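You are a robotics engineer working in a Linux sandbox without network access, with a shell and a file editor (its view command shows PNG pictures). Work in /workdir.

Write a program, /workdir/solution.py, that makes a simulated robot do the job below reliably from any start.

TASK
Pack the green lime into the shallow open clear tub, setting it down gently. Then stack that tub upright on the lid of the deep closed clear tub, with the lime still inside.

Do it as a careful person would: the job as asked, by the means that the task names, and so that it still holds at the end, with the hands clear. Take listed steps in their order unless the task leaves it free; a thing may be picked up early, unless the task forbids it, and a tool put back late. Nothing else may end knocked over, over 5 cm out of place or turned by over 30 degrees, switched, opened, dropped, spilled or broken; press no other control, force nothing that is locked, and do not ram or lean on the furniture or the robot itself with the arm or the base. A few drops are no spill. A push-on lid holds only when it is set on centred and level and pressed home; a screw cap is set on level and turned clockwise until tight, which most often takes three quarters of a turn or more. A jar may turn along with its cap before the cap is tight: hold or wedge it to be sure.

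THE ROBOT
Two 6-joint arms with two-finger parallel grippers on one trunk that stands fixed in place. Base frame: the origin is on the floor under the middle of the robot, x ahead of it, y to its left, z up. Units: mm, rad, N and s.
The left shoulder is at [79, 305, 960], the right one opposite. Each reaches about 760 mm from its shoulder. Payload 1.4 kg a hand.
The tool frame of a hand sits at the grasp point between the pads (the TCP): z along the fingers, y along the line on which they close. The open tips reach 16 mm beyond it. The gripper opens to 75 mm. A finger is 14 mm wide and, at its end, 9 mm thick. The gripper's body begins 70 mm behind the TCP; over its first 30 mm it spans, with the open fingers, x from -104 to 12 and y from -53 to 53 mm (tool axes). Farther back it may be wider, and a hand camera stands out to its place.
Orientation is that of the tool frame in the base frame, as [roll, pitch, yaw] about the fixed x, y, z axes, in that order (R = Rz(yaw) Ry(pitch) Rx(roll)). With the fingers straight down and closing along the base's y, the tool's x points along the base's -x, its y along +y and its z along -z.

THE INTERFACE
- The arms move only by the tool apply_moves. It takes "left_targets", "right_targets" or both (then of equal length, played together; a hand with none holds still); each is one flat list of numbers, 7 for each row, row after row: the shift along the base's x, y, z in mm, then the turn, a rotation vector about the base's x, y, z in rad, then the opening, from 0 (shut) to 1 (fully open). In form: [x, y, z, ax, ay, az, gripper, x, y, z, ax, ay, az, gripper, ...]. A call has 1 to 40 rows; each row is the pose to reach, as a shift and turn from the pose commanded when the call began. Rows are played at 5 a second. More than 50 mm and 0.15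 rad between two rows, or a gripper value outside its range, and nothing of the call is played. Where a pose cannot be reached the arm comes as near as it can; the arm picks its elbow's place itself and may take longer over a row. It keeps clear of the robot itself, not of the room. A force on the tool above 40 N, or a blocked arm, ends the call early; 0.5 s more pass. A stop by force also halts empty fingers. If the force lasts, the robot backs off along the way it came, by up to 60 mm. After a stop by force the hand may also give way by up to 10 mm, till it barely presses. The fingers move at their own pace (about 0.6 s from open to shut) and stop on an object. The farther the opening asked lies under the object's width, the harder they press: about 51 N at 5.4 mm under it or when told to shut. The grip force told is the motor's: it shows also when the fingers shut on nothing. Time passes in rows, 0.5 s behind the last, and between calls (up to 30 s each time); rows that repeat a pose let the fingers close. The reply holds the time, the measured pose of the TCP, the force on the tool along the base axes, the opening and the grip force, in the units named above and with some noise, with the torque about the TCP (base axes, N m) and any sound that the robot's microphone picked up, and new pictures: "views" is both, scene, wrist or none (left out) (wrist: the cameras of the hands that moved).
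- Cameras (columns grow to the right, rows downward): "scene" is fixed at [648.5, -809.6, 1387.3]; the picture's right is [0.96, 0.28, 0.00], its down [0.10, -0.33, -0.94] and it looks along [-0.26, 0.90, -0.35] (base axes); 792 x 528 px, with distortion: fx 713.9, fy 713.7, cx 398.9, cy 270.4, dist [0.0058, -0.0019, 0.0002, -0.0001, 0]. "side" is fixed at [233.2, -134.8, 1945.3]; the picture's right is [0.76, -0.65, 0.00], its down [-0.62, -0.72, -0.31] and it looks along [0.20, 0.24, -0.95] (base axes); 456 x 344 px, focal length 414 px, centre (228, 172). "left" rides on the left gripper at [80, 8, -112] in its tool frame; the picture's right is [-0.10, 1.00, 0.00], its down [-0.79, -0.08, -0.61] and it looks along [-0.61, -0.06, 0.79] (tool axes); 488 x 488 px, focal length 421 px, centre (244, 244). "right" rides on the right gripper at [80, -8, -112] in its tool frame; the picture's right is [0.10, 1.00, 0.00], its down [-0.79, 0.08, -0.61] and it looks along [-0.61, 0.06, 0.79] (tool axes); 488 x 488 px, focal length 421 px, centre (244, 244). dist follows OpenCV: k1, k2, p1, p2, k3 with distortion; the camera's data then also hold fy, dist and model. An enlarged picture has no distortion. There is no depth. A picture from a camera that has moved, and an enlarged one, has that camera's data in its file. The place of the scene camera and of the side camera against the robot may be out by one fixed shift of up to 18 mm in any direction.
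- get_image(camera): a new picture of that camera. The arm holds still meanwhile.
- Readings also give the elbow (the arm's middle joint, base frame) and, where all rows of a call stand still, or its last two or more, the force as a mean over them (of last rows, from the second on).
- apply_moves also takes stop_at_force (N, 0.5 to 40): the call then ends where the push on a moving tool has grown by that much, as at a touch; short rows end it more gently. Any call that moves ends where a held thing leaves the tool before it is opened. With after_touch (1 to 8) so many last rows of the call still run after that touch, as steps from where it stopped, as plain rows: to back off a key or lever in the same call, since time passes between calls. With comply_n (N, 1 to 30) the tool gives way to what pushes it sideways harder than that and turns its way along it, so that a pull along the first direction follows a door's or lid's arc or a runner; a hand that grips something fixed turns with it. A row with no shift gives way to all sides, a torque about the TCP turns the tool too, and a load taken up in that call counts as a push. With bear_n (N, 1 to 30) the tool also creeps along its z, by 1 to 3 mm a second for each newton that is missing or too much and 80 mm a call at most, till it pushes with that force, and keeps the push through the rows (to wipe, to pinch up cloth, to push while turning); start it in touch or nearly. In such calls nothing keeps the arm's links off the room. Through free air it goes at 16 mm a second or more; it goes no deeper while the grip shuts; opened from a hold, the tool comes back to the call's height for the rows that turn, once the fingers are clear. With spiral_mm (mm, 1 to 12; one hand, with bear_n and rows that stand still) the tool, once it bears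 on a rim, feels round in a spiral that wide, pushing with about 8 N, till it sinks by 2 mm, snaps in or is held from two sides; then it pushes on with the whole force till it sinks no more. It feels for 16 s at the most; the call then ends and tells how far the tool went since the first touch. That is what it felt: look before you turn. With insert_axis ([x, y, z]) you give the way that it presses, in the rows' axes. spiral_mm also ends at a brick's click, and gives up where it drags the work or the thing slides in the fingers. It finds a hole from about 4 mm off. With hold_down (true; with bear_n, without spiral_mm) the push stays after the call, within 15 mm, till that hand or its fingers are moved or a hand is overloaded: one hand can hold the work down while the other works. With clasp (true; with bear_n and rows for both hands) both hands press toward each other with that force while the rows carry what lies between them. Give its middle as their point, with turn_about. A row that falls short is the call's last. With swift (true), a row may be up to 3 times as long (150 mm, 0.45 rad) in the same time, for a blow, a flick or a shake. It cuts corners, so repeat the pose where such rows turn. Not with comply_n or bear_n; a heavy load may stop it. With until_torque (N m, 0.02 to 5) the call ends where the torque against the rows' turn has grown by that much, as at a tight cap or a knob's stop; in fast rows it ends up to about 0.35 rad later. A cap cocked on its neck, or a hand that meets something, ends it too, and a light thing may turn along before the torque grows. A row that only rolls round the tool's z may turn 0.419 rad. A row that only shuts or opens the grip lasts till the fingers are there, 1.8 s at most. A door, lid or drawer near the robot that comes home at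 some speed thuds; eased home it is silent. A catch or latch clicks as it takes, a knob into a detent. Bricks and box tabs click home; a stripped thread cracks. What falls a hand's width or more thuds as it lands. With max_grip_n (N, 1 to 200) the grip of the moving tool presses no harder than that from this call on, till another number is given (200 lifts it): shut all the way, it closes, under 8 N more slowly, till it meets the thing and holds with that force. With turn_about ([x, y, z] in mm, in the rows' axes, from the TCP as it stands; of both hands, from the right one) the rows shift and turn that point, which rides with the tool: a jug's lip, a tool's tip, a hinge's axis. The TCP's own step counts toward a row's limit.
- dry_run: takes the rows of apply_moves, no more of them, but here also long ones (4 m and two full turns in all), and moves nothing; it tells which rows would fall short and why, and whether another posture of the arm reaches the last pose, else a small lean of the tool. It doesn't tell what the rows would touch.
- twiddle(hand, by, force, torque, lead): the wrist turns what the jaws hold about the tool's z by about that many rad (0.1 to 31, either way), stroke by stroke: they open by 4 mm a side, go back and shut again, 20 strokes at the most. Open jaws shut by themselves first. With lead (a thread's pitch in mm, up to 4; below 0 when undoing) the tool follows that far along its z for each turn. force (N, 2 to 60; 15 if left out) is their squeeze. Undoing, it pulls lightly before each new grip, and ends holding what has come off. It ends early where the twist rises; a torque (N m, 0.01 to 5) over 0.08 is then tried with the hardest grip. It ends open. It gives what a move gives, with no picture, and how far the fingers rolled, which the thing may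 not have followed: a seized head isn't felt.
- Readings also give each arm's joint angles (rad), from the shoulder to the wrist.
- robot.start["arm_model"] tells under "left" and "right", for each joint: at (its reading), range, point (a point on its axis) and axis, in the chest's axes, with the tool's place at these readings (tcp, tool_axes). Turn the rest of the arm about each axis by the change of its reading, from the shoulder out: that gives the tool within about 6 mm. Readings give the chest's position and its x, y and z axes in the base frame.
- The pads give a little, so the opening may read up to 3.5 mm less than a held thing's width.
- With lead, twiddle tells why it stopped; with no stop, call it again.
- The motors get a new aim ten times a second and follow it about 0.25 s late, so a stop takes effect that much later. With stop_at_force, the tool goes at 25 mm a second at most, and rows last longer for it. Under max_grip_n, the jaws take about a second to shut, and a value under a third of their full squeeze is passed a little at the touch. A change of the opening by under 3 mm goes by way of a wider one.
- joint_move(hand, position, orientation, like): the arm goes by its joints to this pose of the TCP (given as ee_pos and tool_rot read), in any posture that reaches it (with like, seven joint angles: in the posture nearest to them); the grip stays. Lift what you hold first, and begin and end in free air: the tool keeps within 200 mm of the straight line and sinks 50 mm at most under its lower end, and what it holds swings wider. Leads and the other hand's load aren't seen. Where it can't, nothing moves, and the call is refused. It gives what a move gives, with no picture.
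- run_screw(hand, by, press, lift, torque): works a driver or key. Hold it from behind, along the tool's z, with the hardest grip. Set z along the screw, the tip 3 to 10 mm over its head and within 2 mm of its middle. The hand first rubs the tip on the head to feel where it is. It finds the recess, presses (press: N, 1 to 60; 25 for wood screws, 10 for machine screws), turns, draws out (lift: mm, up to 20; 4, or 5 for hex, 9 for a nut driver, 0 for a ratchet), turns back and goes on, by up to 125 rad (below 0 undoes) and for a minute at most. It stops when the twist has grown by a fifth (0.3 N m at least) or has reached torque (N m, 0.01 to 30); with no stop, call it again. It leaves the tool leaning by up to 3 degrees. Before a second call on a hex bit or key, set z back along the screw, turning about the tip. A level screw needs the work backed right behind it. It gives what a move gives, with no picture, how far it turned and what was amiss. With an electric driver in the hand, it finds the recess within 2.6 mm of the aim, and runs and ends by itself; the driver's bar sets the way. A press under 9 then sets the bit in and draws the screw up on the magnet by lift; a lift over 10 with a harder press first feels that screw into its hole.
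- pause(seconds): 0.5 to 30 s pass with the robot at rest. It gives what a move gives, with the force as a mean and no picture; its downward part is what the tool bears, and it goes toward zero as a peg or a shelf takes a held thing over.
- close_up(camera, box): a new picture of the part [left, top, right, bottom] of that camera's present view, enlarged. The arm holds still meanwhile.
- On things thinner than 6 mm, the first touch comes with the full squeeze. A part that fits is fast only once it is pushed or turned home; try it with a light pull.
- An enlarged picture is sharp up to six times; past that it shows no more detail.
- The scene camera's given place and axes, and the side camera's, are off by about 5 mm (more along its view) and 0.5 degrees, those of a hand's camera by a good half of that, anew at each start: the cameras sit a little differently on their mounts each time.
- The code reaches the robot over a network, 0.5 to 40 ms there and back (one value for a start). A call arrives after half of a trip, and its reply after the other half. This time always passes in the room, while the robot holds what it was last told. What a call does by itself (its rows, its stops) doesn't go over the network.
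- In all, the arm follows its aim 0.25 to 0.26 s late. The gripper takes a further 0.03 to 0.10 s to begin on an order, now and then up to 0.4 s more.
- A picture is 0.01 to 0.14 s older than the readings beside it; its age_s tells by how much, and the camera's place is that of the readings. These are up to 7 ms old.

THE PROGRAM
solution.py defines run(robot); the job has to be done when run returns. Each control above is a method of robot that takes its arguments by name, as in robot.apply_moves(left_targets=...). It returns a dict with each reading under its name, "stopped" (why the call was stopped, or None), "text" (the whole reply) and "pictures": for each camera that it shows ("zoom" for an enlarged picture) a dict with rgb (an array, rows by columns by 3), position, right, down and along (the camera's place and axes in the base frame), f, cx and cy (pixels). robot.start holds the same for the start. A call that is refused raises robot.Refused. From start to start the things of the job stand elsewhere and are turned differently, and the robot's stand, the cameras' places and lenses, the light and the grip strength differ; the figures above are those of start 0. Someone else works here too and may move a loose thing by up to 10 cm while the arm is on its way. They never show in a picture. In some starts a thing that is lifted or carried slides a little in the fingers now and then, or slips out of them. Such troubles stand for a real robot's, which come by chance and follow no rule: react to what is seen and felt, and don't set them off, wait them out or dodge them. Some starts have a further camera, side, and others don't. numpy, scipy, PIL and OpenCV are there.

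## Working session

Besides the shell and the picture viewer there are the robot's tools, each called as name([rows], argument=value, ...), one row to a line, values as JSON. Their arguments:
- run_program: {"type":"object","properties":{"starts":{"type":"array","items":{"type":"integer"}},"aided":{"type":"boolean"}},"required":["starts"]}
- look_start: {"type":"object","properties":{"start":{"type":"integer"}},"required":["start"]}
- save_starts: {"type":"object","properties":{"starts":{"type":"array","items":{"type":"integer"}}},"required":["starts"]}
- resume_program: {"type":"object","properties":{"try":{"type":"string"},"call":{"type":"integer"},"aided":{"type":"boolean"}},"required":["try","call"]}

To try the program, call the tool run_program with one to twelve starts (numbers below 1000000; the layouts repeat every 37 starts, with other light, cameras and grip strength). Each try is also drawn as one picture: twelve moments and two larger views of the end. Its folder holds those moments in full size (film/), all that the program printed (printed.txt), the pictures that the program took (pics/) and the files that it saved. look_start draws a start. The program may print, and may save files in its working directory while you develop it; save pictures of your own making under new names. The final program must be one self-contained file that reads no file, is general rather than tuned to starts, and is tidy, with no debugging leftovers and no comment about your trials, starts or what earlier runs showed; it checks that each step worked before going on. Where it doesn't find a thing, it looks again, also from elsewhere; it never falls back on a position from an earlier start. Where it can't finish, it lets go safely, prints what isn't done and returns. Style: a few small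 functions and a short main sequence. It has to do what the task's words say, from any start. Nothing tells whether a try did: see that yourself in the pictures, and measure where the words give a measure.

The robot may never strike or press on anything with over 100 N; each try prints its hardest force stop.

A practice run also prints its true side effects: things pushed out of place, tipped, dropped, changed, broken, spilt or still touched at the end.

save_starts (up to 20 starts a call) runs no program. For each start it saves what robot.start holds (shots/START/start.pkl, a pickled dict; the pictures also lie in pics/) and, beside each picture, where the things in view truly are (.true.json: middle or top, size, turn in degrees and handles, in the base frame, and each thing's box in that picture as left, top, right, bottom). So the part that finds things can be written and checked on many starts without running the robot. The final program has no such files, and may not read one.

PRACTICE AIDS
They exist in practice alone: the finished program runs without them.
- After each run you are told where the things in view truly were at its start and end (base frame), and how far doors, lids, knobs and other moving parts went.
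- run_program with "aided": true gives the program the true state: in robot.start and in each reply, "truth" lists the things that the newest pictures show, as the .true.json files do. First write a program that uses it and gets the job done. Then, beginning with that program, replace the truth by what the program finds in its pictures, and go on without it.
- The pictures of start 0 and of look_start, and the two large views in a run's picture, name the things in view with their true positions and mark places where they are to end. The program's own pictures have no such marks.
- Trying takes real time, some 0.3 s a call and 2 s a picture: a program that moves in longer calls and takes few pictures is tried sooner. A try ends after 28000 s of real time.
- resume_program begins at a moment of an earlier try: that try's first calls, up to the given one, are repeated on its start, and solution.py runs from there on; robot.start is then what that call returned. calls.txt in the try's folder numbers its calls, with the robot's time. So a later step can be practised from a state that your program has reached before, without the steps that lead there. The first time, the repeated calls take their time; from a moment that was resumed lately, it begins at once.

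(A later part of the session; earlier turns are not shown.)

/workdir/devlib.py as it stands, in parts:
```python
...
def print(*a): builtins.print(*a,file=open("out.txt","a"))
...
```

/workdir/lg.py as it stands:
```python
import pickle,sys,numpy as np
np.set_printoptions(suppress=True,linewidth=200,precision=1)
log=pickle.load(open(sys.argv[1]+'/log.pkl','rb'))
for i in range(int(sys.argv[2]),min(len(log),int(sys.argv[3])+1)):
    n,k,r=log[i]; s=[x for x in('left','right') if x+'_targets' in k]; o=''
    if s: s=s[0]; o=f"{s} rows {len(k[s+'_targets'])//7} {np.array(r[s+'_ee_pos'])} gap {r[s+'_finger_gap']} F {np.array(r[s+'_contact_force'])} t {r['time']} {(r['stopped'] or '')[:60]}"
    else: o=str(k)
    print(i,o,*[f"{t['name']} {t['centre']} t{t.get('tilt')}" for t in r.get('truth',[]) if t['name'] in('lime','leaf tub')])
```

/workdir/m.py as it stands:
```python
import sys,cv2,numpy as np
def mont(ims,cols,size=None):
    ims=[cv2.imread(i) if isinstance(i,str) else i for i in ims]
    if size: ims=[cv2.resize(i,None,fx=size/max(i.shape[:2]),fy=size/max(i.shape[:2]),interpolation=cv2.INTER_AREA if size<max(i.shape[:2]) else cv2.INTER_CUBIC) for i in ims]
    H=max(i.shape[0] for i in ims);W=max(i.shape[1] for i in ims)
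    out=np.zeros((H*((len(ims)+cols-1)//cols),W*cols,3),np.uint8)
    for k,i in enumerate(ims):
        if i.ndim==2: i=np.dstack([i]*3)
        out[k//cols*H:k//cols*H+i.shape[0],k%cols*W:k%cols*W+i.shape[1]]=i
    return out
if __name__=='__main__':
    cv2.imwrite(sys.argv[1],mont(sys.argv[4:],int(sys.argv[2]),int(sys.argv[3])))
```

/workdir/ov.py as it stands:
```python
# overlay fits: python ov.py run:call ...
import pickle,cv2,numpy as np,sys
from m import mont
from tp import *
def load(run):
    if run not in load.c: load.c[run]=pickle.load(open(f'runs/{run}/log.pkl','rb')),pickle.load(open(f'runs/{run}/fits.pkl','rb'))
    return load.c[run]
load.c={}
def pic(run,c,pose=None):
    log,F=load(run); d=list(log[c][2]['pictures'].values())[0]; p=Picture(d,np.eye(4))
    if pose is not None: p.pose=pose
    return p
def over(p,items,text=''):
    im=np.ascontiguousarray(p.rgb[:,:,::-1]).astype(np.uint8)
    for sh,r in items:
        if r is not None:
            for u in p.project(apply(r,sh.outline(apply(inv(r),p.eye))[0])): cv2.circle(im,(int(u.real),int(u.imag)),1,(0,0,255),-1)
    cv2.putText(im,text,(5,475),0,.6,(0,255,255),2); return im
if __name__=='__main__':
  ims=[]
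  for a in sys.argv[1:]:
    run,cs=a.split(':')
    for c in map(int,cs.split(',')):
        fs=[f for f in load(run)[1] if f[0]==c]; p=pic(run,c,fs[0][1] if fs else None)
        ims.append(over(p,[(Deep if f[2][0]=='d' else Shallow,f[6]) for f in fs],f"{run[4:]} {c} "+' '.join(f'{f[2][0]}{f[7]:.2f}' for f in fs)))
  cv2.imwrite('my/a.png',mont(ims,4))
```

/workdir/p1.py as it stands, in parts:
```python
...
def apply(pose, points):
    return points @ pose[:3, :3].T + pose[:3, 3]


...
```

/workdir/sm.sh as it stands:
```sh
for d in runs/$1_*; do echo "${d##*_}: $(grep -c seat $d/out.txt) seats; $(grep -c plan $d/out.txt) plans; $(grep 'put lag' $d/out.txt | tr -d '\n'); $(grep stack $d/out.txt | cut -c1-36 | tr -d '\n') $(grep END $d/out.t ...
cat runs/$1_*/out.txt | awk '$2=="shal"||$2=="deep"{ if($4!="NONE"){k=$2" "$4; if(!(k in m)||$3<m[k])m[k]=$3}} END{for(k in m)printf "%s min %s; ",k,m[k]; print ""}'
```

```bash
cd /workdir; sh sm.sh 026; cut -c1-170 runs/026_start31/out.txt | tail -48
```

```text
start15: 6 seats; 2 plans;    put lag -1.9;    stack [  2.9   0.4 113.9] 1.85006 END 104 331.8
TROUBLE 54 the tub slid in the fingers
start31: 0 seats; 1 plans;    put lag -4.1;  END 113 569.1
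TROUBLE 57 no hand can take the shallow tub from where it is
TROUBLE 65 no hand can take the shallow tub from where it is
TROUBLE 73 no hand can take the shallow tub from where it is
TROUBLE 81 no hand can take the shallow tub from where it is
TROUBLE 89 no hand can take the shallow tub from where it is
TROUBLE 97 no hand can take the shallow tub from where it is
TROUBLE 105 no hand can take the shallow tub from where it is
TROUBLE 113 no hand can take the shallow tub from where it is
start37: 7 seats; 1 plans;    put lag -1.8;    stack [  3.1   2.2 112.8] 2.58678 END 74 235.6
start38: 6 seats; 1 plans;    put lag -0.8;    stack [  0.6  -2.7 113.8] 1.25125 END 72 231.4
start39: 0 seats; 1 plans;    put lag 2.4;  END 421 1646.6
  46 shal 0.17 NONE sp30 
TROUBLE 49 the shallow tub is not where it should be
  52 shal 0.19 NONE sp130 
  55 shal 0.16 NONE sp130 
  58 shal 0.17 NONE sp130 
  60 shal 0.19 NONE sp130 
  63 shal 0.17 NONE sp130 
  66 shal 0.22 NONE sp130 
start40: 4 seats; 1 plans;    put lag 1.3;    stack [  2.5  -0.9 112.9] 1.48293 END 68 228.2
start45: 9 seats; 2 plans;    put lag 0.6;    stack [-10.5   1.5 113.7] 2.46812 END 106 345.4
TROUBLE 50 the tub slid in the fingers
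start49: 8 seats; 1 plans;    put lag -0.7;    stack [  2.4   2.  111. ] 2.62313 END 76 242.8
start50: 5 seats; 2 plans;    put lag 1.4;    stack [  0.3  -1.3 113.6] 2.03543 END 100 344.8
start7: 8 seats; 1 plans;    put lag -3.0;    stack [  4.2  -2.  115.8] 2.49291 END 79 233.5
shal sp50 min 0.61; deep sp50 min 0.40; shal sp15 min 0.33; deep sp15 min 0.45; deep sp130 min 0.41; shal sp130 min 0.30; shal sp30 min 0.41; shal sp40 min 0.52; 
  32 shal 0.38  sp130 true [598.0, 9.0, 932.0] y-124.0 t0 err [10.5 10.7 -9. ] slant 2.0
  34 shal 0.74  sp130 true [598.0, 9.0, 932.0] y-124.0 t0 err [0.4 8.  0.3] slant 0.1
  36 shal 0.49  sp30 true [598.0, 9.0, 932.0] y-124.0 t0 err [18.5  7.4 -0.1] slant 0.2
  41 shal 0.41  sp30 true [594.0, 13.0, 957.0] y-123.0 t3 err [18.2  6.7 -0.5] slant 2.7
   held off 5.7 ang 0.3
  43 shal 0.43  sp30 true [598.0, 11.0, 962.0] y-124.0 t0 err [18.1  6.6 -1.2] slant 0.3
   held off 1.7 ang 0.3
  52 shal 0.69  sp130 true [584.0, -35.0, 932.0] y-91.0 t0 err [-0.2  8.7 -0.9] slant 0.1
round [584.  -26.4 900. ] 0.0 [-46.   7.  27.]
  55 deep 0.47  sp130 true [590.0, 230.0, 950.0] y-90.0 t0 err [14.7  5.1 12.2] slant 1.8
  57 deep 0.48  sp130 true [590.0, 230.0, 950.0] y-90.0 t0 err [ 9.7  0.9 11.6] slant 1.8
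TROUBLE 57 no hand can take the shallow tub from where it is
  60 shal 0.72  sp130 true [584.0, -35.0, 932.0] y-91.0 t0 err [0.8 7.6 0.2] slant 0.1
round [584.6 -27.5 900. ] 0.0 [-46.   8.  27.]
  63 deep 0.48  sp130 true [590.0, 230.0, 950.0] y-90.0 t0 err [ 9.5  5.3 -0.1] slant 1.1
  65 deep 0.48  sp130 true [590.0, 230.0, 950.0] y-90.0 t0 err [ 5.8  3.2 -0.5] slant 0.3
TROUBLE 65 no hand can take the shallow tub from where it is
  68 shal 0.74  sp130 true [584.0, -35.0, 932.0] y-91.0 t0 err [0.1 8.4 0.1] slant 0.1
round [584.1 -26.8 900. ] 8.537736462515939e-07 [-47.   8.  27.]
  71 deep 0.48  sp130 true [590.0, 230.0, 950.0] y-90.0 t0 err [9.9 6.8 0. ] slant 1.0
  73 deep 0.49  sp130 true [590.0, 230.0, 950.0] y-90.0 t0 err [ 5.2  3.2 -0. ] slant 0.3
TROUBLE 73 no hand can take the shallow tub from where it is
  76 shal 0.74  sp130 true [584.0, -35.0, 932.0] y-91.0 t0 err [0.7 7.3 0.6] slant 0.0
round [584.7 -27.8 900. ] 0.0 [-47.   8.  27.]
  79 deep 0.48  sp130 true [590.0, 230.0, 950.0] y-90.0 t0 err [8.8 6.8 0.1] slant 0.8
  81 deep 0.49  sp130 true [590.0, 230.0, 950.0] y-90.0 t0 err [ 5.3  3.8 -0.8] slant 0.3
TROUBLE 81 no hand can take the shallow tub from where it is
  84 shal 0.73  sp130 true [584.0, -35.0, 932.0] y-91.0 t0 err [0.9 6.3 0.6] slant 0.2
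round [585.1 -28.1 900. ] 0.0 [-47.   8.  27.]
  87 deep 0.49  sp130 true [590.0, 230.0, 950.0] y-90.0 t0 err [8.8 7.1 0.1] slant 1.0
  89 deep 0.48  sp130 true [590.0, 230.0, 950.0] y-90.0 t0 err [6.  3.1 1.3] slant 0.4
TROUBLE 89 no hand can take the shallow tub from where it is
  92 shal 0.72  sp130 true [584.0, -35.0, 932.0] y-91.0 t0 err [0.9 8.8 1.1] slant 0.3
round [584.6 -26.9 900. ] 8.537736462515939e-07 [-46.   7.  27.]
  95 deep 0.48  sp130 true [590.0, 230.0, 950.0] y-90.0 t0 err [ 8.7  6.2 -0.8] slant 1.2
  97 deep 0.49  sp130 true [590.0, 230.0, 950.0] y-90.0 t0 err [6.  3.1 0. ] slant 0.6
TROUBLE 97 no hand can take the shallow tub from where it is
  100 shal 0.73  sp130 true [584.0, -35.0, 932.0] y-91.0 t0 err [-0.1  7.4  0. ] slant 0.2
round [584.1 -27.2 900. ] 1.4787793334710982e-06 [-47.   9.  27.]
  103 deep 0.49  sp130 true [590.0, 230.0, 950.0] y-90.0 t0 err [ 9.1  6.6 -0.3] slant 1.0
  105 deep 0.48  sp130 true [590.0, 230.0, 950.0] y-90.0 t0 err [ 4.6  3.5 -0. ] slant 0.4
TROUBLE 105 no hand can take the shallow tub from where it is
  108 shal 0.72  sp130 true [584.0, -35.0, 932.0] y-91.0 t0 err [0.8 8.2 0.4] slant 0.0
round [584.9 -26.7 900. ] 2.2588727439225506e-06 [-46.   7.  27.]
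  111 deep 0.48  sp130 true [590.0, 230.0, 950.0] y-90.0 t0 err [10.1  6.3 -0.4] slant 0.9
  113 deep 0.49  sp130 true [590.0, 230.0, 950.0] y-90.0 t0 err [ 6.7  3.6 -0.1] slant 0.5
TROUBLE 113 no hand can take the shallow tub from where it is
END 113 569.1
```

```bash
cd /workdir; cut -c1-170 runs/026_start39/out.txt | grep -v '^  [0-9]* deep' | head -70
```

```text
  4 shal 0.45  sp130 true [561.0, -111.0, 932.0] y-104.0 t0 err [-4.4  3.9 -5.3] slant 2.2
  6 shal 0.79  sp130 true [561.0, -111.0, 932.0] y-104.0 t0 err [ 2.  -3.7  2.4] slant 0.6
round [ 564.6 -114.3  900. ] 1.1326587362040649e-05 None
  17 shal 0.65  sp130 true [561.0, -111.0, 932.0] y-104.0 t0 err [ 2.4 -2.2  0.4] slant 0.2
  19 shal 0.39  sp15 true [561.0, -111.0, 932.0] y-104.0 t0 err [1.5 2.2 0.3] slant 0.3
   put lag 2.4
  27 shal 0.78  sp130 true [561.0, -111.0, 932.0] y-104.0 t0 err [ 3.  -1.3 -0.6] slant 0.2
round [ 563.2 -112.   900. ] 2.091309789151873e-06 [ 1. -3. 27.]
   plan left [28.1 75.6 40.9] [ 589.8  283.9 1015. ] (-60, 0)
  35 shal 0.75  sp130 true [561.0, -111.0, 932.0] y-104.0 t0 err [ 2.3 -0.3  0.3] slant 0.3
  37 shal 0.54  sp130 true [561.0, -111.0, 932.0] y-104.0 t0 err [-1.9 -4.8  7.1] slant 0.8
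  39 shal 0.82  sp30 true [561.0, -111.0, 932.0] y-104.0 t0 err [ 2.5 -0.8  0.4] slant 0.0
  44 shal 0.76  sp30 true [554.0, -108.0, 951.0] y-106.0 t2 err [ 2.3 -0.4  0.3] slant 2.4
   held off 5.5 ang 2.1
  46 shal 0.17 NONE sp30 
TROUBLE 49 the shallow tub is not where it should be
  52 shal 0.19 NONE sp130 
  55 shal 0.16 NONE sp130 
  58 shal 0.17 NONE sp130 
  60 shal 0.19 NONE sp130 
  63 shal 0.17 NONE sp130 
  66 shal 0.22 NONE sp130 
  68 shal 0.16 NONE sp130 
  71 shal 0.16 NONE sp130 
  74 shal 0.11 NONE sp130 
  77 shal 0.18 NONE sp130 
  80 shal 0.28 NONE sp130 
  83 shal 0.12 NONE sp130 
  86 shal 0.12 NONE sp130 
  89 shal 0.12 NONE sp130 
  92 shal 0.25 NONE sp130 
  95 shal 0.11 NONE sp130 
TROUBLE 95 the shallow tub was not found
  98 shal 0.18 NONE sp130 
  101 shal 0.15 NONE sp130 
  104 shal 0.16 NONE sp130 
  106 shal 0.21 NONE sp130 
  109 shal 0.18 NONE sp130 
  112 shal 0.20 NONE sp130 
  114 shal 0.19 NONE sp130 
  117 shal 0.17 NONE sp130 
  120 shal 0.10 NONE sp130 
  123 shal 0.19 NONE sp130 
  126 shal 0.28 NONE sp130 
  129 shal 0.15 NONE sp130 
  132 shal 0.12 NONE sp130 
  135 shal 0.13 NONE sp130 
  138 shal 0.23 NONE sp130 
  141 shal 0.11 NONE sp130 
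TROUBLE 141 the shallow tub was not found
  144 shal 0.17 NONE sp130 
  147 shal 0.19 NONE sp130 
  150 shal 0.16 NONE sp130 
  152 shal 0.25 NONE sp130 
  155 shal 0.15 NONE sp130 
  158 shal 0.20 NONE sp130 
  160 shal 0.18 NONE sp130 
  163 shal 0.16 NONE sp130 
  166 shal 0.11 NONE sp130 
  169 shal 0.18 NONE sp130 
  172 shal 0.17 NONE sp130 
  175 shal 0.14 NONE sp130 
  178 shal 0.12 NONE sp130 
  181 shal 0.12 NONE sp130 
  184 shal 0.19 NONE sp130 
  187 shal 0.12 NONE sp130 
TROUBLE 187 the shallow tub was not found
  190 shal 0.16 NONE sp130 
  193 shal 0.15 NONE sp130 
  196 shal 0.16 NONE sp130 
```

```bash
cd /workdir; python lg.py runs/026_start39 38 52; python lg.py runs/026_start31 38 52; python ov.py 026_start39:44,46,52,55
```

```text
38 left rows 16 [554.3 -24.8 990.9] gap 44.8 F [-6.3  2.4 -0.8] t 120.3  lime [561.0, -108.0, 927.0] t0 leaf tub [561.0, -111.0, 932.0] t0
39 {'camera': 'right', 'box': [94, 0, 408, 314]} lime [561.0, -108.0, 927.0] t0 leaf tub [561.0, -111.0, 932.0] t0
40 left rows 8 [605.7 -51.3 952.1] gap 44.8 F [-6.8  3.4 -1.7] t 124.0  lime [561.0, -108.0, 927.0] t0 leaf tub [561.0, -111.0, 932.0] t0
41 left rows 5 [606.9 -50.9 952.2] gap 13.0 F [-6.2  3.4  0.2] t 125.9  lime [559.0, -108.0, 927.0] t0 leaf tub [558.0, -111.0, 932.0] t0
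42 left rows 4 [603.7 -49.4 953.9] gap 13.0 F [-7.6  4.6 -2. ] t 127.3  lime [555.0, -106.0, 929.0] t2 leaf tub [555.0, -108.0, 934.0] t1
43 left rows 5 [602.1 -51.6 971.8] gap 13.0 F [ 3.6 -2.3 -0.1] t 128.8  lime [555.0, -105.0, 946.0] t2 leaf tub [554.0, -108.0, 951.0] t2
44 {'camera': 'right', 'box': [77, 0, 403, 326]} lime [555.0, -105.0, 946.0] t2 leaf tub [554.0, -108.0, 951.0] t2
45 left rows 14 [ 548.7  -52.5 1095.1] gap 4.1 F [ 6.9 -4.8  2.8] t 133.9  lime [555.0, -44.0, 932.0] t160 leaf tub [522.0, -30.0, 980.0] t77
46 {'camera': 'right', 'box': [0, 28, 406, 434]} lime [555.0, -44.0, 932.0] t160 leaf tub [522.0, -30.0, 980.0] t77
47 right rows 24 [ 298.1 -330.8 1122.7] gap 75.2 F [1.  1.2 0.3] t 141.3  lime [555.0, -44.0, 932.0] t160 leaf tub [522.0, -30.0, 980.0] t77
48 left rows 8 [ 549.9  -55.  1110.6] gap 42.3 F [ 5.3 -3.9  2.2] t 143.9  lime [554.0, -51.0, 930.0] t158 leaf tub [522.0, -34.0, 977.0] t74
49 left rows 13 [ 452.2   -9.5 1197.6] gap 42.3 F [ 3.7 -2.4  3.3] t 147.0  lime [554.0, -51.0, 930.0] t158 leaf tub [522.0, -34.0, 977.0] t74
50 left rows 16 [ 298.2  329.4 1131.2] gap 74.8 F [ 1.3 -0.7  3.4] t 150.8  lime [554.0, -51.0, 930.0] t158 leaf tub [522.0, -34.0, 977.0] t74
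51 right rows 10 [ 400.4 -160.  1117.7] gap 75.2 F [-3.2 -3.5 -4.2] t 153.4  lime [554.0, -51.0, 930.0] t158 leaf tub [522.0, -34.0, 977.0] t74
52 {'camera': 'right'} lime [554.0, -51.0, 930.0] t158 leaf tub [522.0, -34.0, 977.0] t74
38 right rows 5 [576.9 -58.5 949.1] gap 12.7 F [-5.7 -3.2 -0.6] t 155.5  lime [607.0, 11.0, 927.0] t0 leaf tub [602.0, 15.0, 933.0] t0
39 right rows 4 [570.6 -60.  953.4] gap 12.7 F [-4.7 -4.  -3.2] t 156.8  lime [602.0, 7.0, 930.0] t2 leaf tub [597.0, 10.0, 935.0] t2
40 right rows 5 [570.8 -60.5 976.9] gap 12.6 F [-5.9 -4.2 -3.6] t 158.3  lime [599.0, 10.0, 952.0] t3 leaf tub [594.0, 13.0, 957.0] t3
41 {'camera': 'left', 'box': [86, 0, 402, 316]} lime [599.0, 10.0, 952.0] t3 leaf tub [594.0, 13.0, 957.0] t3
42 right rows 4 [573.4 -63.2 980. ] gap 12.6 F [ 6.7  5.2 -0.5] t 160.8  lime [603.0, 7.0, 956.0] t0 leaf tub [598.0, 11.0, 962.0] t0
43 {'camera': 'left', 'box': [90, 0, 408, 318]} lime [603.0, 7.0, 956.0] t0 leaf tub [598.0, 11.0, 962.0] t0
44 right rows 14 [ 593.2 -128.2  994.4] gap 12.8 F [-6.7 -1.5 -3.3] t 165.6  lime [579.0, -2.0, 935.0] t67 leaf tub [571.0, -48.0, 945.0] t8
45 right rows 4 [ 602.7 -115.8  983.9] gap 12.8 F [-2.3 -1.3 -0.6] t 166.9  lime [590.0, 10.0, 931.0] t64 leaf tub [582.0, -36.0, 938.0] t4
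46 right rows 5 [ 603.6 -114.6  979.3] gap 12.8 F [ 2.9 -0.2  3.8] t 168.4  lime [591.0, 13.0, 929.0] t62 leaf tub [584.0, -34.0, 935.0] t2
47 right rows 8 [ 595.6 -118.3  964.9] gap 42.5 F [-1.2 -1.2  0.6] t 170.5  lime [591.0, 13.0, 928.0] t60 leaf tub [584.0, -35.0, 932.0] t0
48 right rows 13 [ 509.8 -151.6 1061.7] gap 42.5 F [3.3 1.6 2. ] t 173.7  lime [591.0, 13.0, 928.0] t60 leaf tub [584.0, -35.0, 932.0] t0
49 left rows 35 [ 297.9  329.4 1099.8] gap 75.0 F [ 1.2 -0.9  1. ] t 181.3  lime [591.0, 13.0, 928.0] t60 leaf tub [584.0, -35.0, 932.0] t0
50 right rows 17 [ 299.1 -330.4 1130.2] gap 75.1 F [ 0.4  1.5 -0.5] t 185.2  lime [591.0, 13.0, 928.0] t60 leaf tub [584.0, -35.0, 932.0] t0
51 right rows 20 [ 406.9 -103.7 1118.4] gap 75.1 F [-2.3 -3.9 -3.3] t 189.8  lime [591.0, 13.0, 928.0] t60 leaf tub [584.0, -35.0, 932.0] t0
52 {'camera': 'right'} lime [591.0, 13.0, 928.0] t60 leaf tub [584.0, -35.0, 932.0] t0
```

View /workdir/my/a.png

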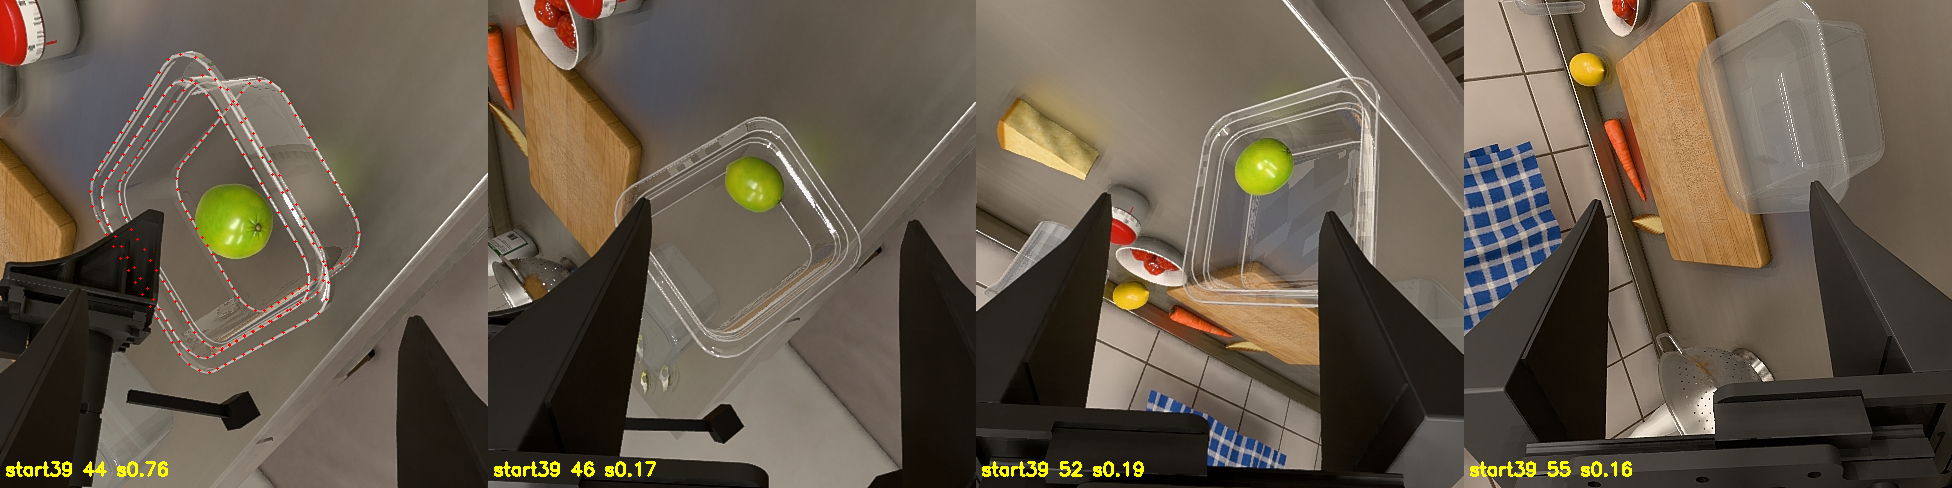

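```bash
cd /workdir; python - <<'E'
import pickle
log=pickle.load(open('/workdir/runs/026_start39/log.pkl','rb'))
for i in (41,42,43,45): print(i,[l for l in log[i][2]['text'].split('\n') if not l.startswith(('right','chest'))])
E
grep -l "slid\|slipped\|should be" runs/02*/out.txt | while read f; do echo $f $(grep "slid\|slipped\|should be" $f | head -3); done; sed -n 40,50p runs/026_start39/calls.txt | cut -c1-200
```

```text
41 ['time: 125.9', 'left_ee_pos: [606.9, -50.9, 952.2]', 'left_tool_rot: [-2.663, 0.874, -3.052]', 'left_contact_force: [-6.2, 3.4, 0.2]', 'left_mean force: [-5.55, 2.85, 0.1]', 'left_ft_torque: [-0.11, -0.07, -0.06]', 'left_finger_gap: 13.0', 'left_grasp_force: 50.4', 'left_joint angles: [0.555, 0.874, 0.0, 0.962, 0.34, 1.613, 0.396]', 'left_elbow: [250.4, 181.1, 1128.5]', "left joints allow a turn about the tool's z of: [2.443, -1.571]"]
42 ['time: 127.3', 'left_ee_pos: [603.7, -49.4, 953.9]', 'left_tool_rot: [-2.681, 0.853, -3.07]', 'left_contact_force: [-7.6, 4.6, -2.0]', 'left_mean force: [-8.94, 5.49, -2.21]', 'left_ft_torque: [-0.03, -0.22, 0.03]', 'left_finger_gap: 13.0', 'left_grasp_force: 50.0', 'left_joint angles: [0.553, 0.878, 0.0, 0.932, 0.391, 1.606, 0.396]', 'left_elbow: [248.9, 182.8, 1131.0]', "left joints allow a turn about the tool's z of: [2.443, -1.571]"]
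43 ['time: 128.8', 'left_ee_pos: [602.1, -51.6, 971.8]', 'left_tool_rot: [-2.697, 0.843, -3.087]', 'left_contact_force: [3.6, -2.3, -0.1]', 'left_mean force: [1.03, -0.41, -0.9]', 'left_ft_torque: [0.1, -0.09, -0.01]', 'left_finger_gap: 13.0', 'left_grasp_force: 49.8', 'left_joint angles: [0.559, 0.901, 0.0, 0.81, 0.504, 1.606, 0.393]', 'left_elbow: [251.8, 177.6, 1123.9]', "left joints allow a turn about the tool's z of: [2.443, -1.571]"]
45 ['time: 133.9', 'left_ee_pos: [548.7, -52.5, 1095.1]', 'left_tool_rot: [-2.672, 0.861, -3.024]', 'left_contact_force: [6.9, -4.8, 2.8]', 'left_mean force: [3.4, -2.05, -0.11]', 'left_ft_torque: [0.03, -0.07, 0.0]', 'left_finger_gap: 4.1', 'left_grasp_force: 49.5', 'left_joint angles: [0.627, 0.815, 0.0, 0.468, 0.915, 1.695, 0.461]', 'left_elbow: [233.8, 178.5, 1141.0]', "left joints allow a turn about the tool's z of: [0.175, -1.571]"]
runs/021_start11/out.txt TROUBLE 47 the tub slid in the fingers
runs/022_start22/out.txt TROUBLE 274 the tub slid in the fingers
runs/025_start31/out.txt TROUBLE 80 the tub slid in the fingers
runs/026_start15/out.txt TROUBLE 54 the tub slid in the fingers
runs/026_start39/out.txt TROUBLE 49 the shallow tub is not where it should be
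runs/026_start45/out.txt TROUBLE 50 the tub slid in the fingers
40 124.0 s apply_moves
41 125.9 s apply_moves
42 127.3 s apply_moves
43 128.8 s apply_moves
44 128.8 s close_up
45 133.9 s apply_moves
46 133.9 s close_up
47 141.3 s apply_moves
48 143.9 s apply_moves
49 147.0 s apply_moves
50 150.8 s apply_moves
```

```bash
cd /workdir; python lg.py runs/026_start15 42 56;  python lg.py runs/026_start45 38 52; grep held runs/026_start15/out.txt runs/026_start45/out.txt
```

```text
42 left rows 5 [591.1 -38.7 938.9] gap 12.9 F [-5.3  2.1 -0.2] t 125.1  lime [561.0, -117.0, 927.0] t0 leaf tub [555.0, -119.0, 932.0] t0
43 left rows 4 [587.5 -39.2 942.6] gap 12.9 F [-7.4  5.  -3.2] t 126.5  lime [559.0, -115.0, 930.0] t2 leaf tub [553.0, -117.0, 935.0] t2
44 left rows 5 [588.8 -36.3 955. ] gap 12.9 F [-5.5  2.8 -3.6] t 128.0  lime [558.0, -114.0, 940.0] t3 leaf tub [553.0, -116.0, 946.0] t3
45 {'camera': 'right', 'box': [92, 0, 416, 324]} lime [558.0, -114.0, 940.0] t3 leaf tub [553.0, -116.0, 946.0] t3
46 left rows 17 [ 530.6  -30.5 1100.6] gap 12.8 F [-1.4  0.9 -4.5] t 133.2  lime [503.0, -114.0, 1058.0] t8 leaf tub [497.0, -112.0, 1063.0] t8
47 {'camera': 'right', 'box': [22, 60, 424, 462]} lime [503.0, -114.0, 1058.0] t8 leaf tub [497.0, -112.0, 1063.0] t8
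48 right rows 22 [ 299.9 -328.4 1132.6] gap 74.6 F [ 1.7 -1.6  3.1] t 139.5  lime [503.0, -114.0, 1058.0] t8 leaf tub [497.0, -112.0, 1063.0] t8
49 left rows 11 [590.8 -22.4 990.9] gap 12.8 F [0.9 0.1 0.2] t 142.3  lime [559.0, -111.0, 958.0] t1 leaf tub [554.0, -108.0, 963.0] t1
50 left rows 4 [591.1 -27.7 972.7] gap 12.8 F [ 1.4 -0.7 -0.3] t 143.6  lime [562.0, -113.0, 940.0] t1 leaf tub [556.0, -111.0, 945.0] t1
51 left rows 5 [591.2 -27.6 963. ] gap 12.8 F [ 0.6 -0.9  0.3] t 145.2  lime [562.0, -114.0, 930.0] t1 leaf tub [557.0, -111.0, 935.0] t1
52 left rows 5 [593.7 -29.9 959.6] gap 12.8 F [ 1.7 -1.   2.1] t 146.7  lime [565.0, -117.0, 928.0] t1 leaf tub [559.0, -114.0, 933.0] t1
53 left rows 8 [597.5 -33.4 962.2] gap 41.7 F [ 2.  -1.2  0.1] t 148.8  lime [564.0, -121.0, 927.0] t0 leaf tub [559.0, -118.0, 932.0] t0
54 left rows 14 [ 501.4   17.4 1041. ] gap 41.7 F [ 4.6 -1.5  1. ] t 152.2  lime [564.0, -121.0, 927.0] t0 leaf tub [559.0, -118.0, 932.0] t0
55 left rows 16 [ 297.9  331.2 1117.2] gap 74.8 F [ 0.  -1.2 -2.7] t 155.9  lime [564.0, -121.0, 927.0] t0 leaf tub [559.0, -118.0, 932.0] t0
56 right rows 10 [ 400.1 -167.1 1128.3] gap 74.6 F [-3.1 -1.8 -5.2] t 158.6  lime [564.0, -121.0, 927.0] t0 leaf tub [559.0, -118.0, 932.0] t0
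38 left rows 8 [502.5  61.9 939.5] gap 44.9 F [-1.   0.8  0.9] t 122.2  lime [521.0, -19.0, 927.0] t0 leaf tub [519.0, -14.0, 932.0] t0
39 left rows 5 [502.7  61.  937.2] gap 12.9 F [-1.4  0.9  1.1] t 124.1  lime [521.0, -18.0, 928.0] t0 leaf tub [519.0, -14.0, 933.0] t0
40 left rows 5 [496.4  64.  944.1] gap 12.9 F [ 0.1  1.  -4.3] t 125.7  lime [515.0, -13.0, 930.0] t2 leaf tub [513.0, -9.0, 936.0] t2
41 left rows 5 [501.4  65.1 968.2] gap 12.9 F [-0.3  0.4 -4.5] t 127.2  lime [519.0, -14.0, 955.0] t1 leaf tub [517.0, -10.0, 960.0] t1
42 {'camera': 'right', 'box': [69, 0, 389, 320]} lime [519.0, -14.0, 955.0] t1 leaf tub [517.0, -10.0, 960.0] t1
43 left rows 14 [ 502.3   61.3 1090.6] gap 12.1 F [-4.7  6.  -5.5] t 131.8  lime [531.0, -35.0, 1016.0] t20 leaf tub [511.0, -5.0, 1036.0] t22
44 {'camera': 'right', 'box': [0, 0, 380, 380]} lime [531.0, -35.0, 1016.0] t20 leaf tub [511.0, -5.0, 1036.0] t22
45 right rows 35 [ 297.9 -330.6 1111.2] gap 74.5 F [-0.9  1.3 -3.9] t 140.9  lime [531.0, -35.0, 1016.0] t21 leaf tub [511.0, -6.0, 1036.0] t22
46 left rows 11 [498.3  67.3 995.1] gap 10.9 F [ 2.7 -4.4 -0.4] t 143.7  lime [536.0, -36.0, 933.0] t12 leaf tub [514.0, -6.0, 948.0] t14
47 left rows 4 [500.4  61.9 986.6] gap 10.9 F [ 0.1 -0.9  2.2] t 145.1  lime [542.0, -43.0, 932.0] t8 leaf tub [519.0, -12.0, 944.0] t10
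48 left rows 5 [501.8  59.7 982.6] gap 10.9 F [-0.7  0.3  1.7] t 146.7  lime [545.0, -46.0, 932.0] t7 leaf tub [522.0, -15.0, 943.0] t9
49 left rows 8 [501.9  61.  979.6] gap 42.3 F [-1.5  1.2  1.2] t 148.8  lime [545.0, -47.0, 927.0] t1 leaf tub [522.0, -15.0, 933.0] t0
50 left rows 13 [ 390.7   42.6 1047. ] gap 42.2 F [ 1.2  1.2 -2.3] t 152.0  lime [544.0, -48.0, 927.0] t1 leaf tub [520.0, -15.0, 932.0] t0
51 left rows 20 [ 300.9  329.9 1115.2] gap 75.1 F [-1.6 -1.1 -4.6] t 156.6  lime [544.0, -48.0, 927.0] t1 leaf tub [520.0, -15.0, 932.0] t0
52 right rows 10 [ 382.3 -122.9 1102.6] gap 74.5 F [-3.8 -1.6 -5.1] t 159.3  lime [544.0, -48.0, 927.0] t1 leaf tub [520.0, -15.0, 932.0] t0
runs/026_start15/out.txt:   held off 9.6 ang 0.4
runs/026_start15/out.txt:   held off 27.7 ang 7.1
runs/026_start15/out.txt:   held off 6.3 ang 0.2
runs/026_start15/out.txt:   held off 2.6 ang 0.2
runs/026_start45/out.txt:   held off 1.4 ang 0.4
runs/026_start45/out.txt:   held off 51.5 ang 21.9
runs/026_start45/out.txt:   held off 4.5 ang 2.4
runs/026_start45/out.txt:   held off 10.0 ang 5.4
```

```bash
cd /workdir; cat > sl.py <<'E'
import pickle,sys,glob,numpy as np
from scipy.spatial.transform import Rotation as R
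np.set_printoptions(suppress=True,linewidth=200,precision=0)
nt=nl=0
for d in sorted(sum([glob.glob('runs/'+a) for a in sys.argv[1:]],[])):
    try: log=pickle.load(open(d+'/log.pkl','rb'))
    except: continue
    T={}; prev={}
    for i,(n,k,r) in enumerate(log):
        for t in r.get('truth',[]): T[t['name']]=t
        for h in('left','right'):
            if h+'_targets' in k and 'leaf tub' in T and 'lime' in T:
                shut=k[h+'_targets'][-1]==0
                if not shut: prev.pop(h,None); continue
                name=prev[h][0] if h in prev else ('leaf tub' if r[h+'_finger_gap']<20 else 'lime')
                if h not in prev: t0=r['time']; nt+=name!='lime'; nl+=name=='lime'
                rel=np.array(T[name]['centre'])-r[h+'_ee_pos']; rot=R.from_euler('xyz',r[h+'_tool_rot'])
                loc=rot.inv().apply(rel)
                if h in prev and prev[h][1] is not None:
                    j=rot.apply(loc-prev[h][1])
                    if np.linalg.norm(j)>12 and prev[h][3]>5: print(d[5:],i,name,'jump',j,'t',round(prev[h][2]-t0,1),round(r['time']-t0,1),'z',prev[h][4],'->',round(r[h+'_ee_pos'][2]),'gap',r[h+'_finger_gap'],'tilt',T[name].get('tilt'),(r['stopped'] or '')[:50])
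                prev[h]=(name,loc,r['time'],r[h+'_finger_gap'],round(r[h+'_ee_pos'][2]))
print(nt,nl)
E
python sl.py '01*' '02*'
```

```text
010_start1 22 lime jump [ -7.  -3. -11.] t 0.0 2.1 z 928 -> 1018 gap 43.8 tilt 2 
010_start1 24 lime jump [ 6. -7. 10.] t 2.1 5.5 z 1018 -> 1089 gap 43.8 tilt 4 
011_start11 48 leaf tub jump [  30.  -12. -145.] t 1.8 4.9 z 961 -> 1101 gap 0.0 tilt 0 stopped in row 13 (left hand): the held thing left
011_start3 45 leaf tub jump [  7.  -4. -20.] t 0.0 1.8 z 946 -> 968 gap 12.8 tilt 0 
013_start3 4 leaf tub jump [  8. -24. -65.] t 0.0 1.8 z 951 -> 1007 gap 0.3 tilt 0 stopped in row 5 (left hand): the held thing left 
014_start3 16 leaf tub jump [-22.  34. -93.] t 1.5 3.2 z 965 -> 1070 gap 5.0 tilt 52 
014_start3 28 leaf tub jump [ -2.  15. -64.] t 1.5 3.3 z 964 -> 1038 gap 11.1 tilt 29 
015_start3 41 leaf tub jump [  3.  -9. -30.] t 0.0 1.6 z 944 -> 973 gap 12.7 tilt 4 
015_start3 75 leaf tub jump [ -0.   1. -54.] t 1.5 3.1 z 962 -> 1016 gap 11.4 tilt 18 
015_start3 100 leaf tub jump [  5.  -8. -25.] t 0.0 1.6 z 942 -> 970 gap 12.5 tilt 0 
015_start3 148 leaf tub jump [  5.  -8. -30.] t 0.0 1.5 z 942 -> 973 gap 12.5 tilt 1 
016_start5 25 leaf tub jump [ -1.  -3. -43.] t 1.5 3.1 z 965 -> 1008 gap 12.9 tilt 11 
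016_start5 53 leaf tub jump [  1.  -2. -54.] t 1.5 3.1 z 964 -> 1013 gap 12.3 tilt 14 
017_start2 11 leaf tub jump [ -7.   1. -14.] t 1.4 3.0 z 963 -> 996 gap 12.6 tilt 4 
017_start2 15 leaf tub jump [ 13. -10.  23.] t 4.2 6.5 z 1018 -> 941 gap 12.6 tilt 2 
017_start2 25 leaf tub jump [-10.   4. -23.] t 1.4 2.9 z 962 -> 1009 gap 12.4 tilt 4 
017_start2 27 leaf tub jump [ 5.  0. 19.] t 2.9 4.1 z 1009 -> 1012 gap 12.4 tilt 1 
017_start2 29 leaf tub jump [ 7. -8. 11.] t 4.1 6.5 z 1012 -> 944 gap 12.4 tilt 1 
017_start2 39 leaf tub jump [ -8.   5. -19.] t 1.6 3.0 z 976 -> 992 gap 12.7 tilt 5 
017_start2 41 leaf tub jump [-2. -3. 14.] t 3.0 4.4 z 992 -> 1001 gap 12.7 tilt 2 
017_start2 43 leaf tub jump [ 23. -10.  41.] t 4.4 6.5 z 1001 -> 937 gap 12.7 tilt 4 
017_start2 53 leaf tub jump [-11.   2. -22.] t 1.6 3.1 z 954 -> 1008 gap 12.5 tilt 3 
017_start2 55 leaf tub jump [ 6.  2. 15.] t 3.1 4.3 z 1008 -> 996 gap 12.6 tilt 4 
017_start2 57 leaf tub jump [10. -8. 20.] t 4.3 6.3 z 996 -> 947 gap 12.6 tilt 3 
017_start2 67 leaf tub jump [-15.   7. -41.] t 1.4 3.0 z 960 -> 1017 gap 12.6 tilt 5 
017_start2 69 leaf tub jump [12. -5. 35.] t 3.0 4.2 z 1017 -> 991 gap 12.6 tilt 3 
017_start2 71 leaf tub jump [ 6. -7. 15.] t 4.2 6.2 z 991 -> 947 gap 12.6 tilt 1 
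017_start2 95 leaf tub jump [-14.   4. -37.] t 1.4 2.9 z 959 -> 1012 gap 12.8 tilt 5 
017_start2 97 leaf tub jump [10. -2. 32.] t 2.9 4.1 z 1012 -> 1000 gap 12.8 tilt 2 
017_start2 99 leaf tub jump [10. -9. 18.] t 4.1 6.3 z 1000 -> 937 gap 12.8 tilt 1 
017_start2 109 leaf tub jump [-12.   7. -36.] t 1.4 3.0 z 962 -> 1008 gap 12.5 tilt 6 
017_start2 111 leaf tub jump [ 6. -7. 31.] t 3.0 4.2 z 1008 -> 989 gap 12.5 tilt 3 
017_start2 113 leaf tub jump [12. -4. 17.] t 4.2 6.2 z 989 -> 946 gap 12.5 tilt 2 
017_start2 123 leaf tub jump [-14.   8. -39.] t 1.4 3.0 z 960 -> 1015 gap 12.5 tilt 5 
017_start2 125 leaf tub jump [  9. -10.  34.] t 3.0 4.2 z 1015 -> 981 gap 12.5 tilt 4 
017_start2 127 leaf tub jump [15. -3. 24.] t 4.2 5.9 z 981 -> 957 gap 12.5 tilt 4 
017_start2 137 leaf tub jump [-14.  11. -42.] t 1.5 3.1 z 956 -> 1016 gap 12.7 tilt 7 
017_start2 139 leaf tub jump [ 8. -3. 29.] t 3.1 4.3 z 1016 -> 992 gap 12.7 tilt 8 
017_start2 141 leaf tub jump [ 12. -10.  22.] t 4.3 6.3 z 992 -> 943 gap 12.7 tilt 4 
017_start2 155 leaf tub jump [ 20. -13.  45.] t 4.4 6.5 z 1004 -> 938 gap 12.6 tilt 4 
017_start2 167 leaf tub jump [ -4.   6. -13.] t 2.9 4.1 z 990 -> 1001 gap 12.5 tilt 2 
017_start2 169 leaf tub jump [ 19. -11.  12.] t 4.1 6.3 z 1001 -> 959 gap 13.1 tilt 10 
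019_start1 18 lime jump [-18.  -2. -38.] t 0.0 2.1 z 935 -> 1059 gap 45.3 tilt 4 
019_start1 19 lime jump [17. -1. 37.] t 2.1 5.5 z 1059 -> 1091 gap 45.3 tilt 1 
019_start2 51 leaf tub jump [  5. -12.  11.] t 6.9 14.0 z 1086 -> 1126 gap 12.8 tilt 5 
021_start1 16 lime jump [-11.  -0. -23.] t 0.0 2.2 z 936 -> 1046 gap 45.0 tilt 3 
021_start1 17 lime jump [12. -6. 23.] t 2.2 5.6 z 1046 -> 1106 gap 45.0 tilt 3 
021_start11 41 leaf tub jump [ -5.  -7. -23.] t 0.0 1.5 z 952 -> 974 gap 12.9 tilt 0 
021_start11 65 leaf tub jump [-3.  1. 12.] t 1.6 5.8 z 968 -> 1070 gap 13.0 tilt 1 
021_start11 67 leaf tub jump [ -1.  -0. -15.] t 5.8 7.8 z 1070 -> 1104 gap 13.0 tilt 2 
021_start11 68 leaf tub jump [  2.   3. -13.] t 7.8 9.3 z 1104 -> 1063 gap 13.0 tilt 6 
021_start22 65 leaf tub jump [ -17.  -10. -126.] t 1.5 4.9 z 960 -> 1068 gap 0.0 tilt 0 stopped in row 11 (left hand): the held thing left
022_start22 43 leaf tub jump [ -5.   6. -33.] t 4.2 7.5 z 976 -> 986 gap 12.9 tilt 4 
022_start22 95 leaf tub jump [  3.   1. -18.] t 0.0 1.5 z 942 -> 968 gap 12.6 tilt 3 
022_start22 266 leaf tub jump [  3.   0. -33.] t 1.6 4.2 z 963 -> 981 gap 12.5 tilt 6 
022_start5 43 leaf tub jump [  -1.   14. -160.] t 1.5 5.5 z 960 -> 1098 gap 0.2 tilt 0 stopped in row 13 (left hand): the held thing left
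023_start14 46 leaf tub jump [  1. -12.   9.] t 7.6 14.1 z 1118 -> 1119 gap 12.9 tilt 3 
023_start21 67 lime jump [  52.  -67. -116.] t 12.4 16.8 z 1038 -> 1046 gap 39.7 tilt 151 stopped in row 20 (right hand): the held thing lef
023_start21 68 lime jump [ 28. 195. 128.] t 16.8 22.6 z 1046 -> 941 gap 0.0 tilt 148 
024_start26 13 lime jump [-10.   1. -25.] t 0.0 2.2 z 930 -> 1040 gap 51.5 tilt 2 
024_start26 14 lime jump [13.  1. 25.] t 2.2 5.2 z 1040 -> 1116 gap 51.5 tilt 1 
024_start29 18 lime jump [ -6.  -7. -26.] t 11.6 14.9 z 999 -> 933 gap 44.8 tilt 2 
024_start29 38 lime jump [-7. 11. -7.] t 2.3 5.7 z 1024 -> 1102 gap 44.9 tilt 34 
024_start31 82 leaf tub jump [ 3. 10. -9.] t 7.7 13.1 z 1080 -> 1086 gap 12.9 tilt 7 
025_start15 48 leaf tub jump [ -0.  11. -10.] t 7.4 13.7 z 1095 -> 1094 gap 12.8 tilt 6 
025_start15 58 leaf tub jump [-2. -2. 20.] t 30.5 33.7 z 1052 -> 1039 gap 12.8 tilt 13 
025_start15 96 leaf tub jump [ -2.  14. -13.] t 8.3 13.8 z 1092 -> 1095 gap 12.8 tilt 10 
025_start15 108 leaf tub jump [-1. -2. 18.] t 39.4 43.6 z 1044 -> 1038 gap 13.0 tilt 12 
025_start15 144 leaf tub jump [-1. 11. -8.] t 7.9 14.5 z 1095 -> 1086 gap 13.2 tilt 5 
025_start31 72 leaf tub jump [ -0. -10. -23.] t 1.3 2.8 z 932 -> 954 gap 12.8 tilt 0 
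025_start31 103 leaf tub jump [ 6. 12.  1.] t 7.5 12.5 z 1077 -> 1082 gap 12.9 tilt 9 
025_start31 107 leaf tub jump [ -6.  -4. -15.] t 12.5 22.6 z 1082 -> 1074 gap 12.9 tilt 2 
025_start34 47 leaf tub jump [  1. -12.   7.] t 7.4 13.0 z 1108 -> 1109 gap 12.6 tilt 2 
025_start7 47 leaf tub jump [-8. -7. -6.] t 7.5 13.1 z 1106 -> 1107 gap 12.9 tilt 4 
025_start7 59 leaf tub jump [ 0. -2. 15.] t 33.7 37.2 z 1065 -> 1053 gap 12.4 tilt 13 
025_start7 65 leaf tub jump [ 5. 14. -7.] t 52.7 58.4 z 1059 -> 1063 gap 12.3 tilt 8 
025_start7 95 leaf tub jump [ -6. -11.   4.] t 7.1 12.9 z 1108 -> 1107 gap 12.4 tilt 5 
026_start15 46 leaf tub jump [  2.  -2. -29.] t 2.9 8.1 z 955 -> 1101 gap 12.8 tilt 8 
026_start31 44 leaf tub jump [ -6.   4. -31.] t 5.3 10.1 z 980 -> 994 gap 12.8 tilt 8 
026_start38 14 lime jump [  7. -11.   6.] t 2.2 5.6 z 1039 -> 1120 gap 45.2 tilt 2 
026_start39 45 leaf tub jump [ 18.  81. -94.] t 2.9 8.0 z 972 -> 1095 gap 4.1 tilt 77 
026_start45 43 leaf tub jump [ -7.   9. -48.] t 3.1 7.7 z 968 -> 1091 gap 12.1 tilt 22 
026_start45 46 leaf tub jump [ -4.   5. -16.] t 7.7 19.6 z 1091 -> 995 gap 10.9 tilt 14 
026_start7 48 leaf tub jump [ -6. -11.   3.] t 7.7 13.5 z 1110 -> 1105 gap 12.6 tilt 3 
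147 85
```

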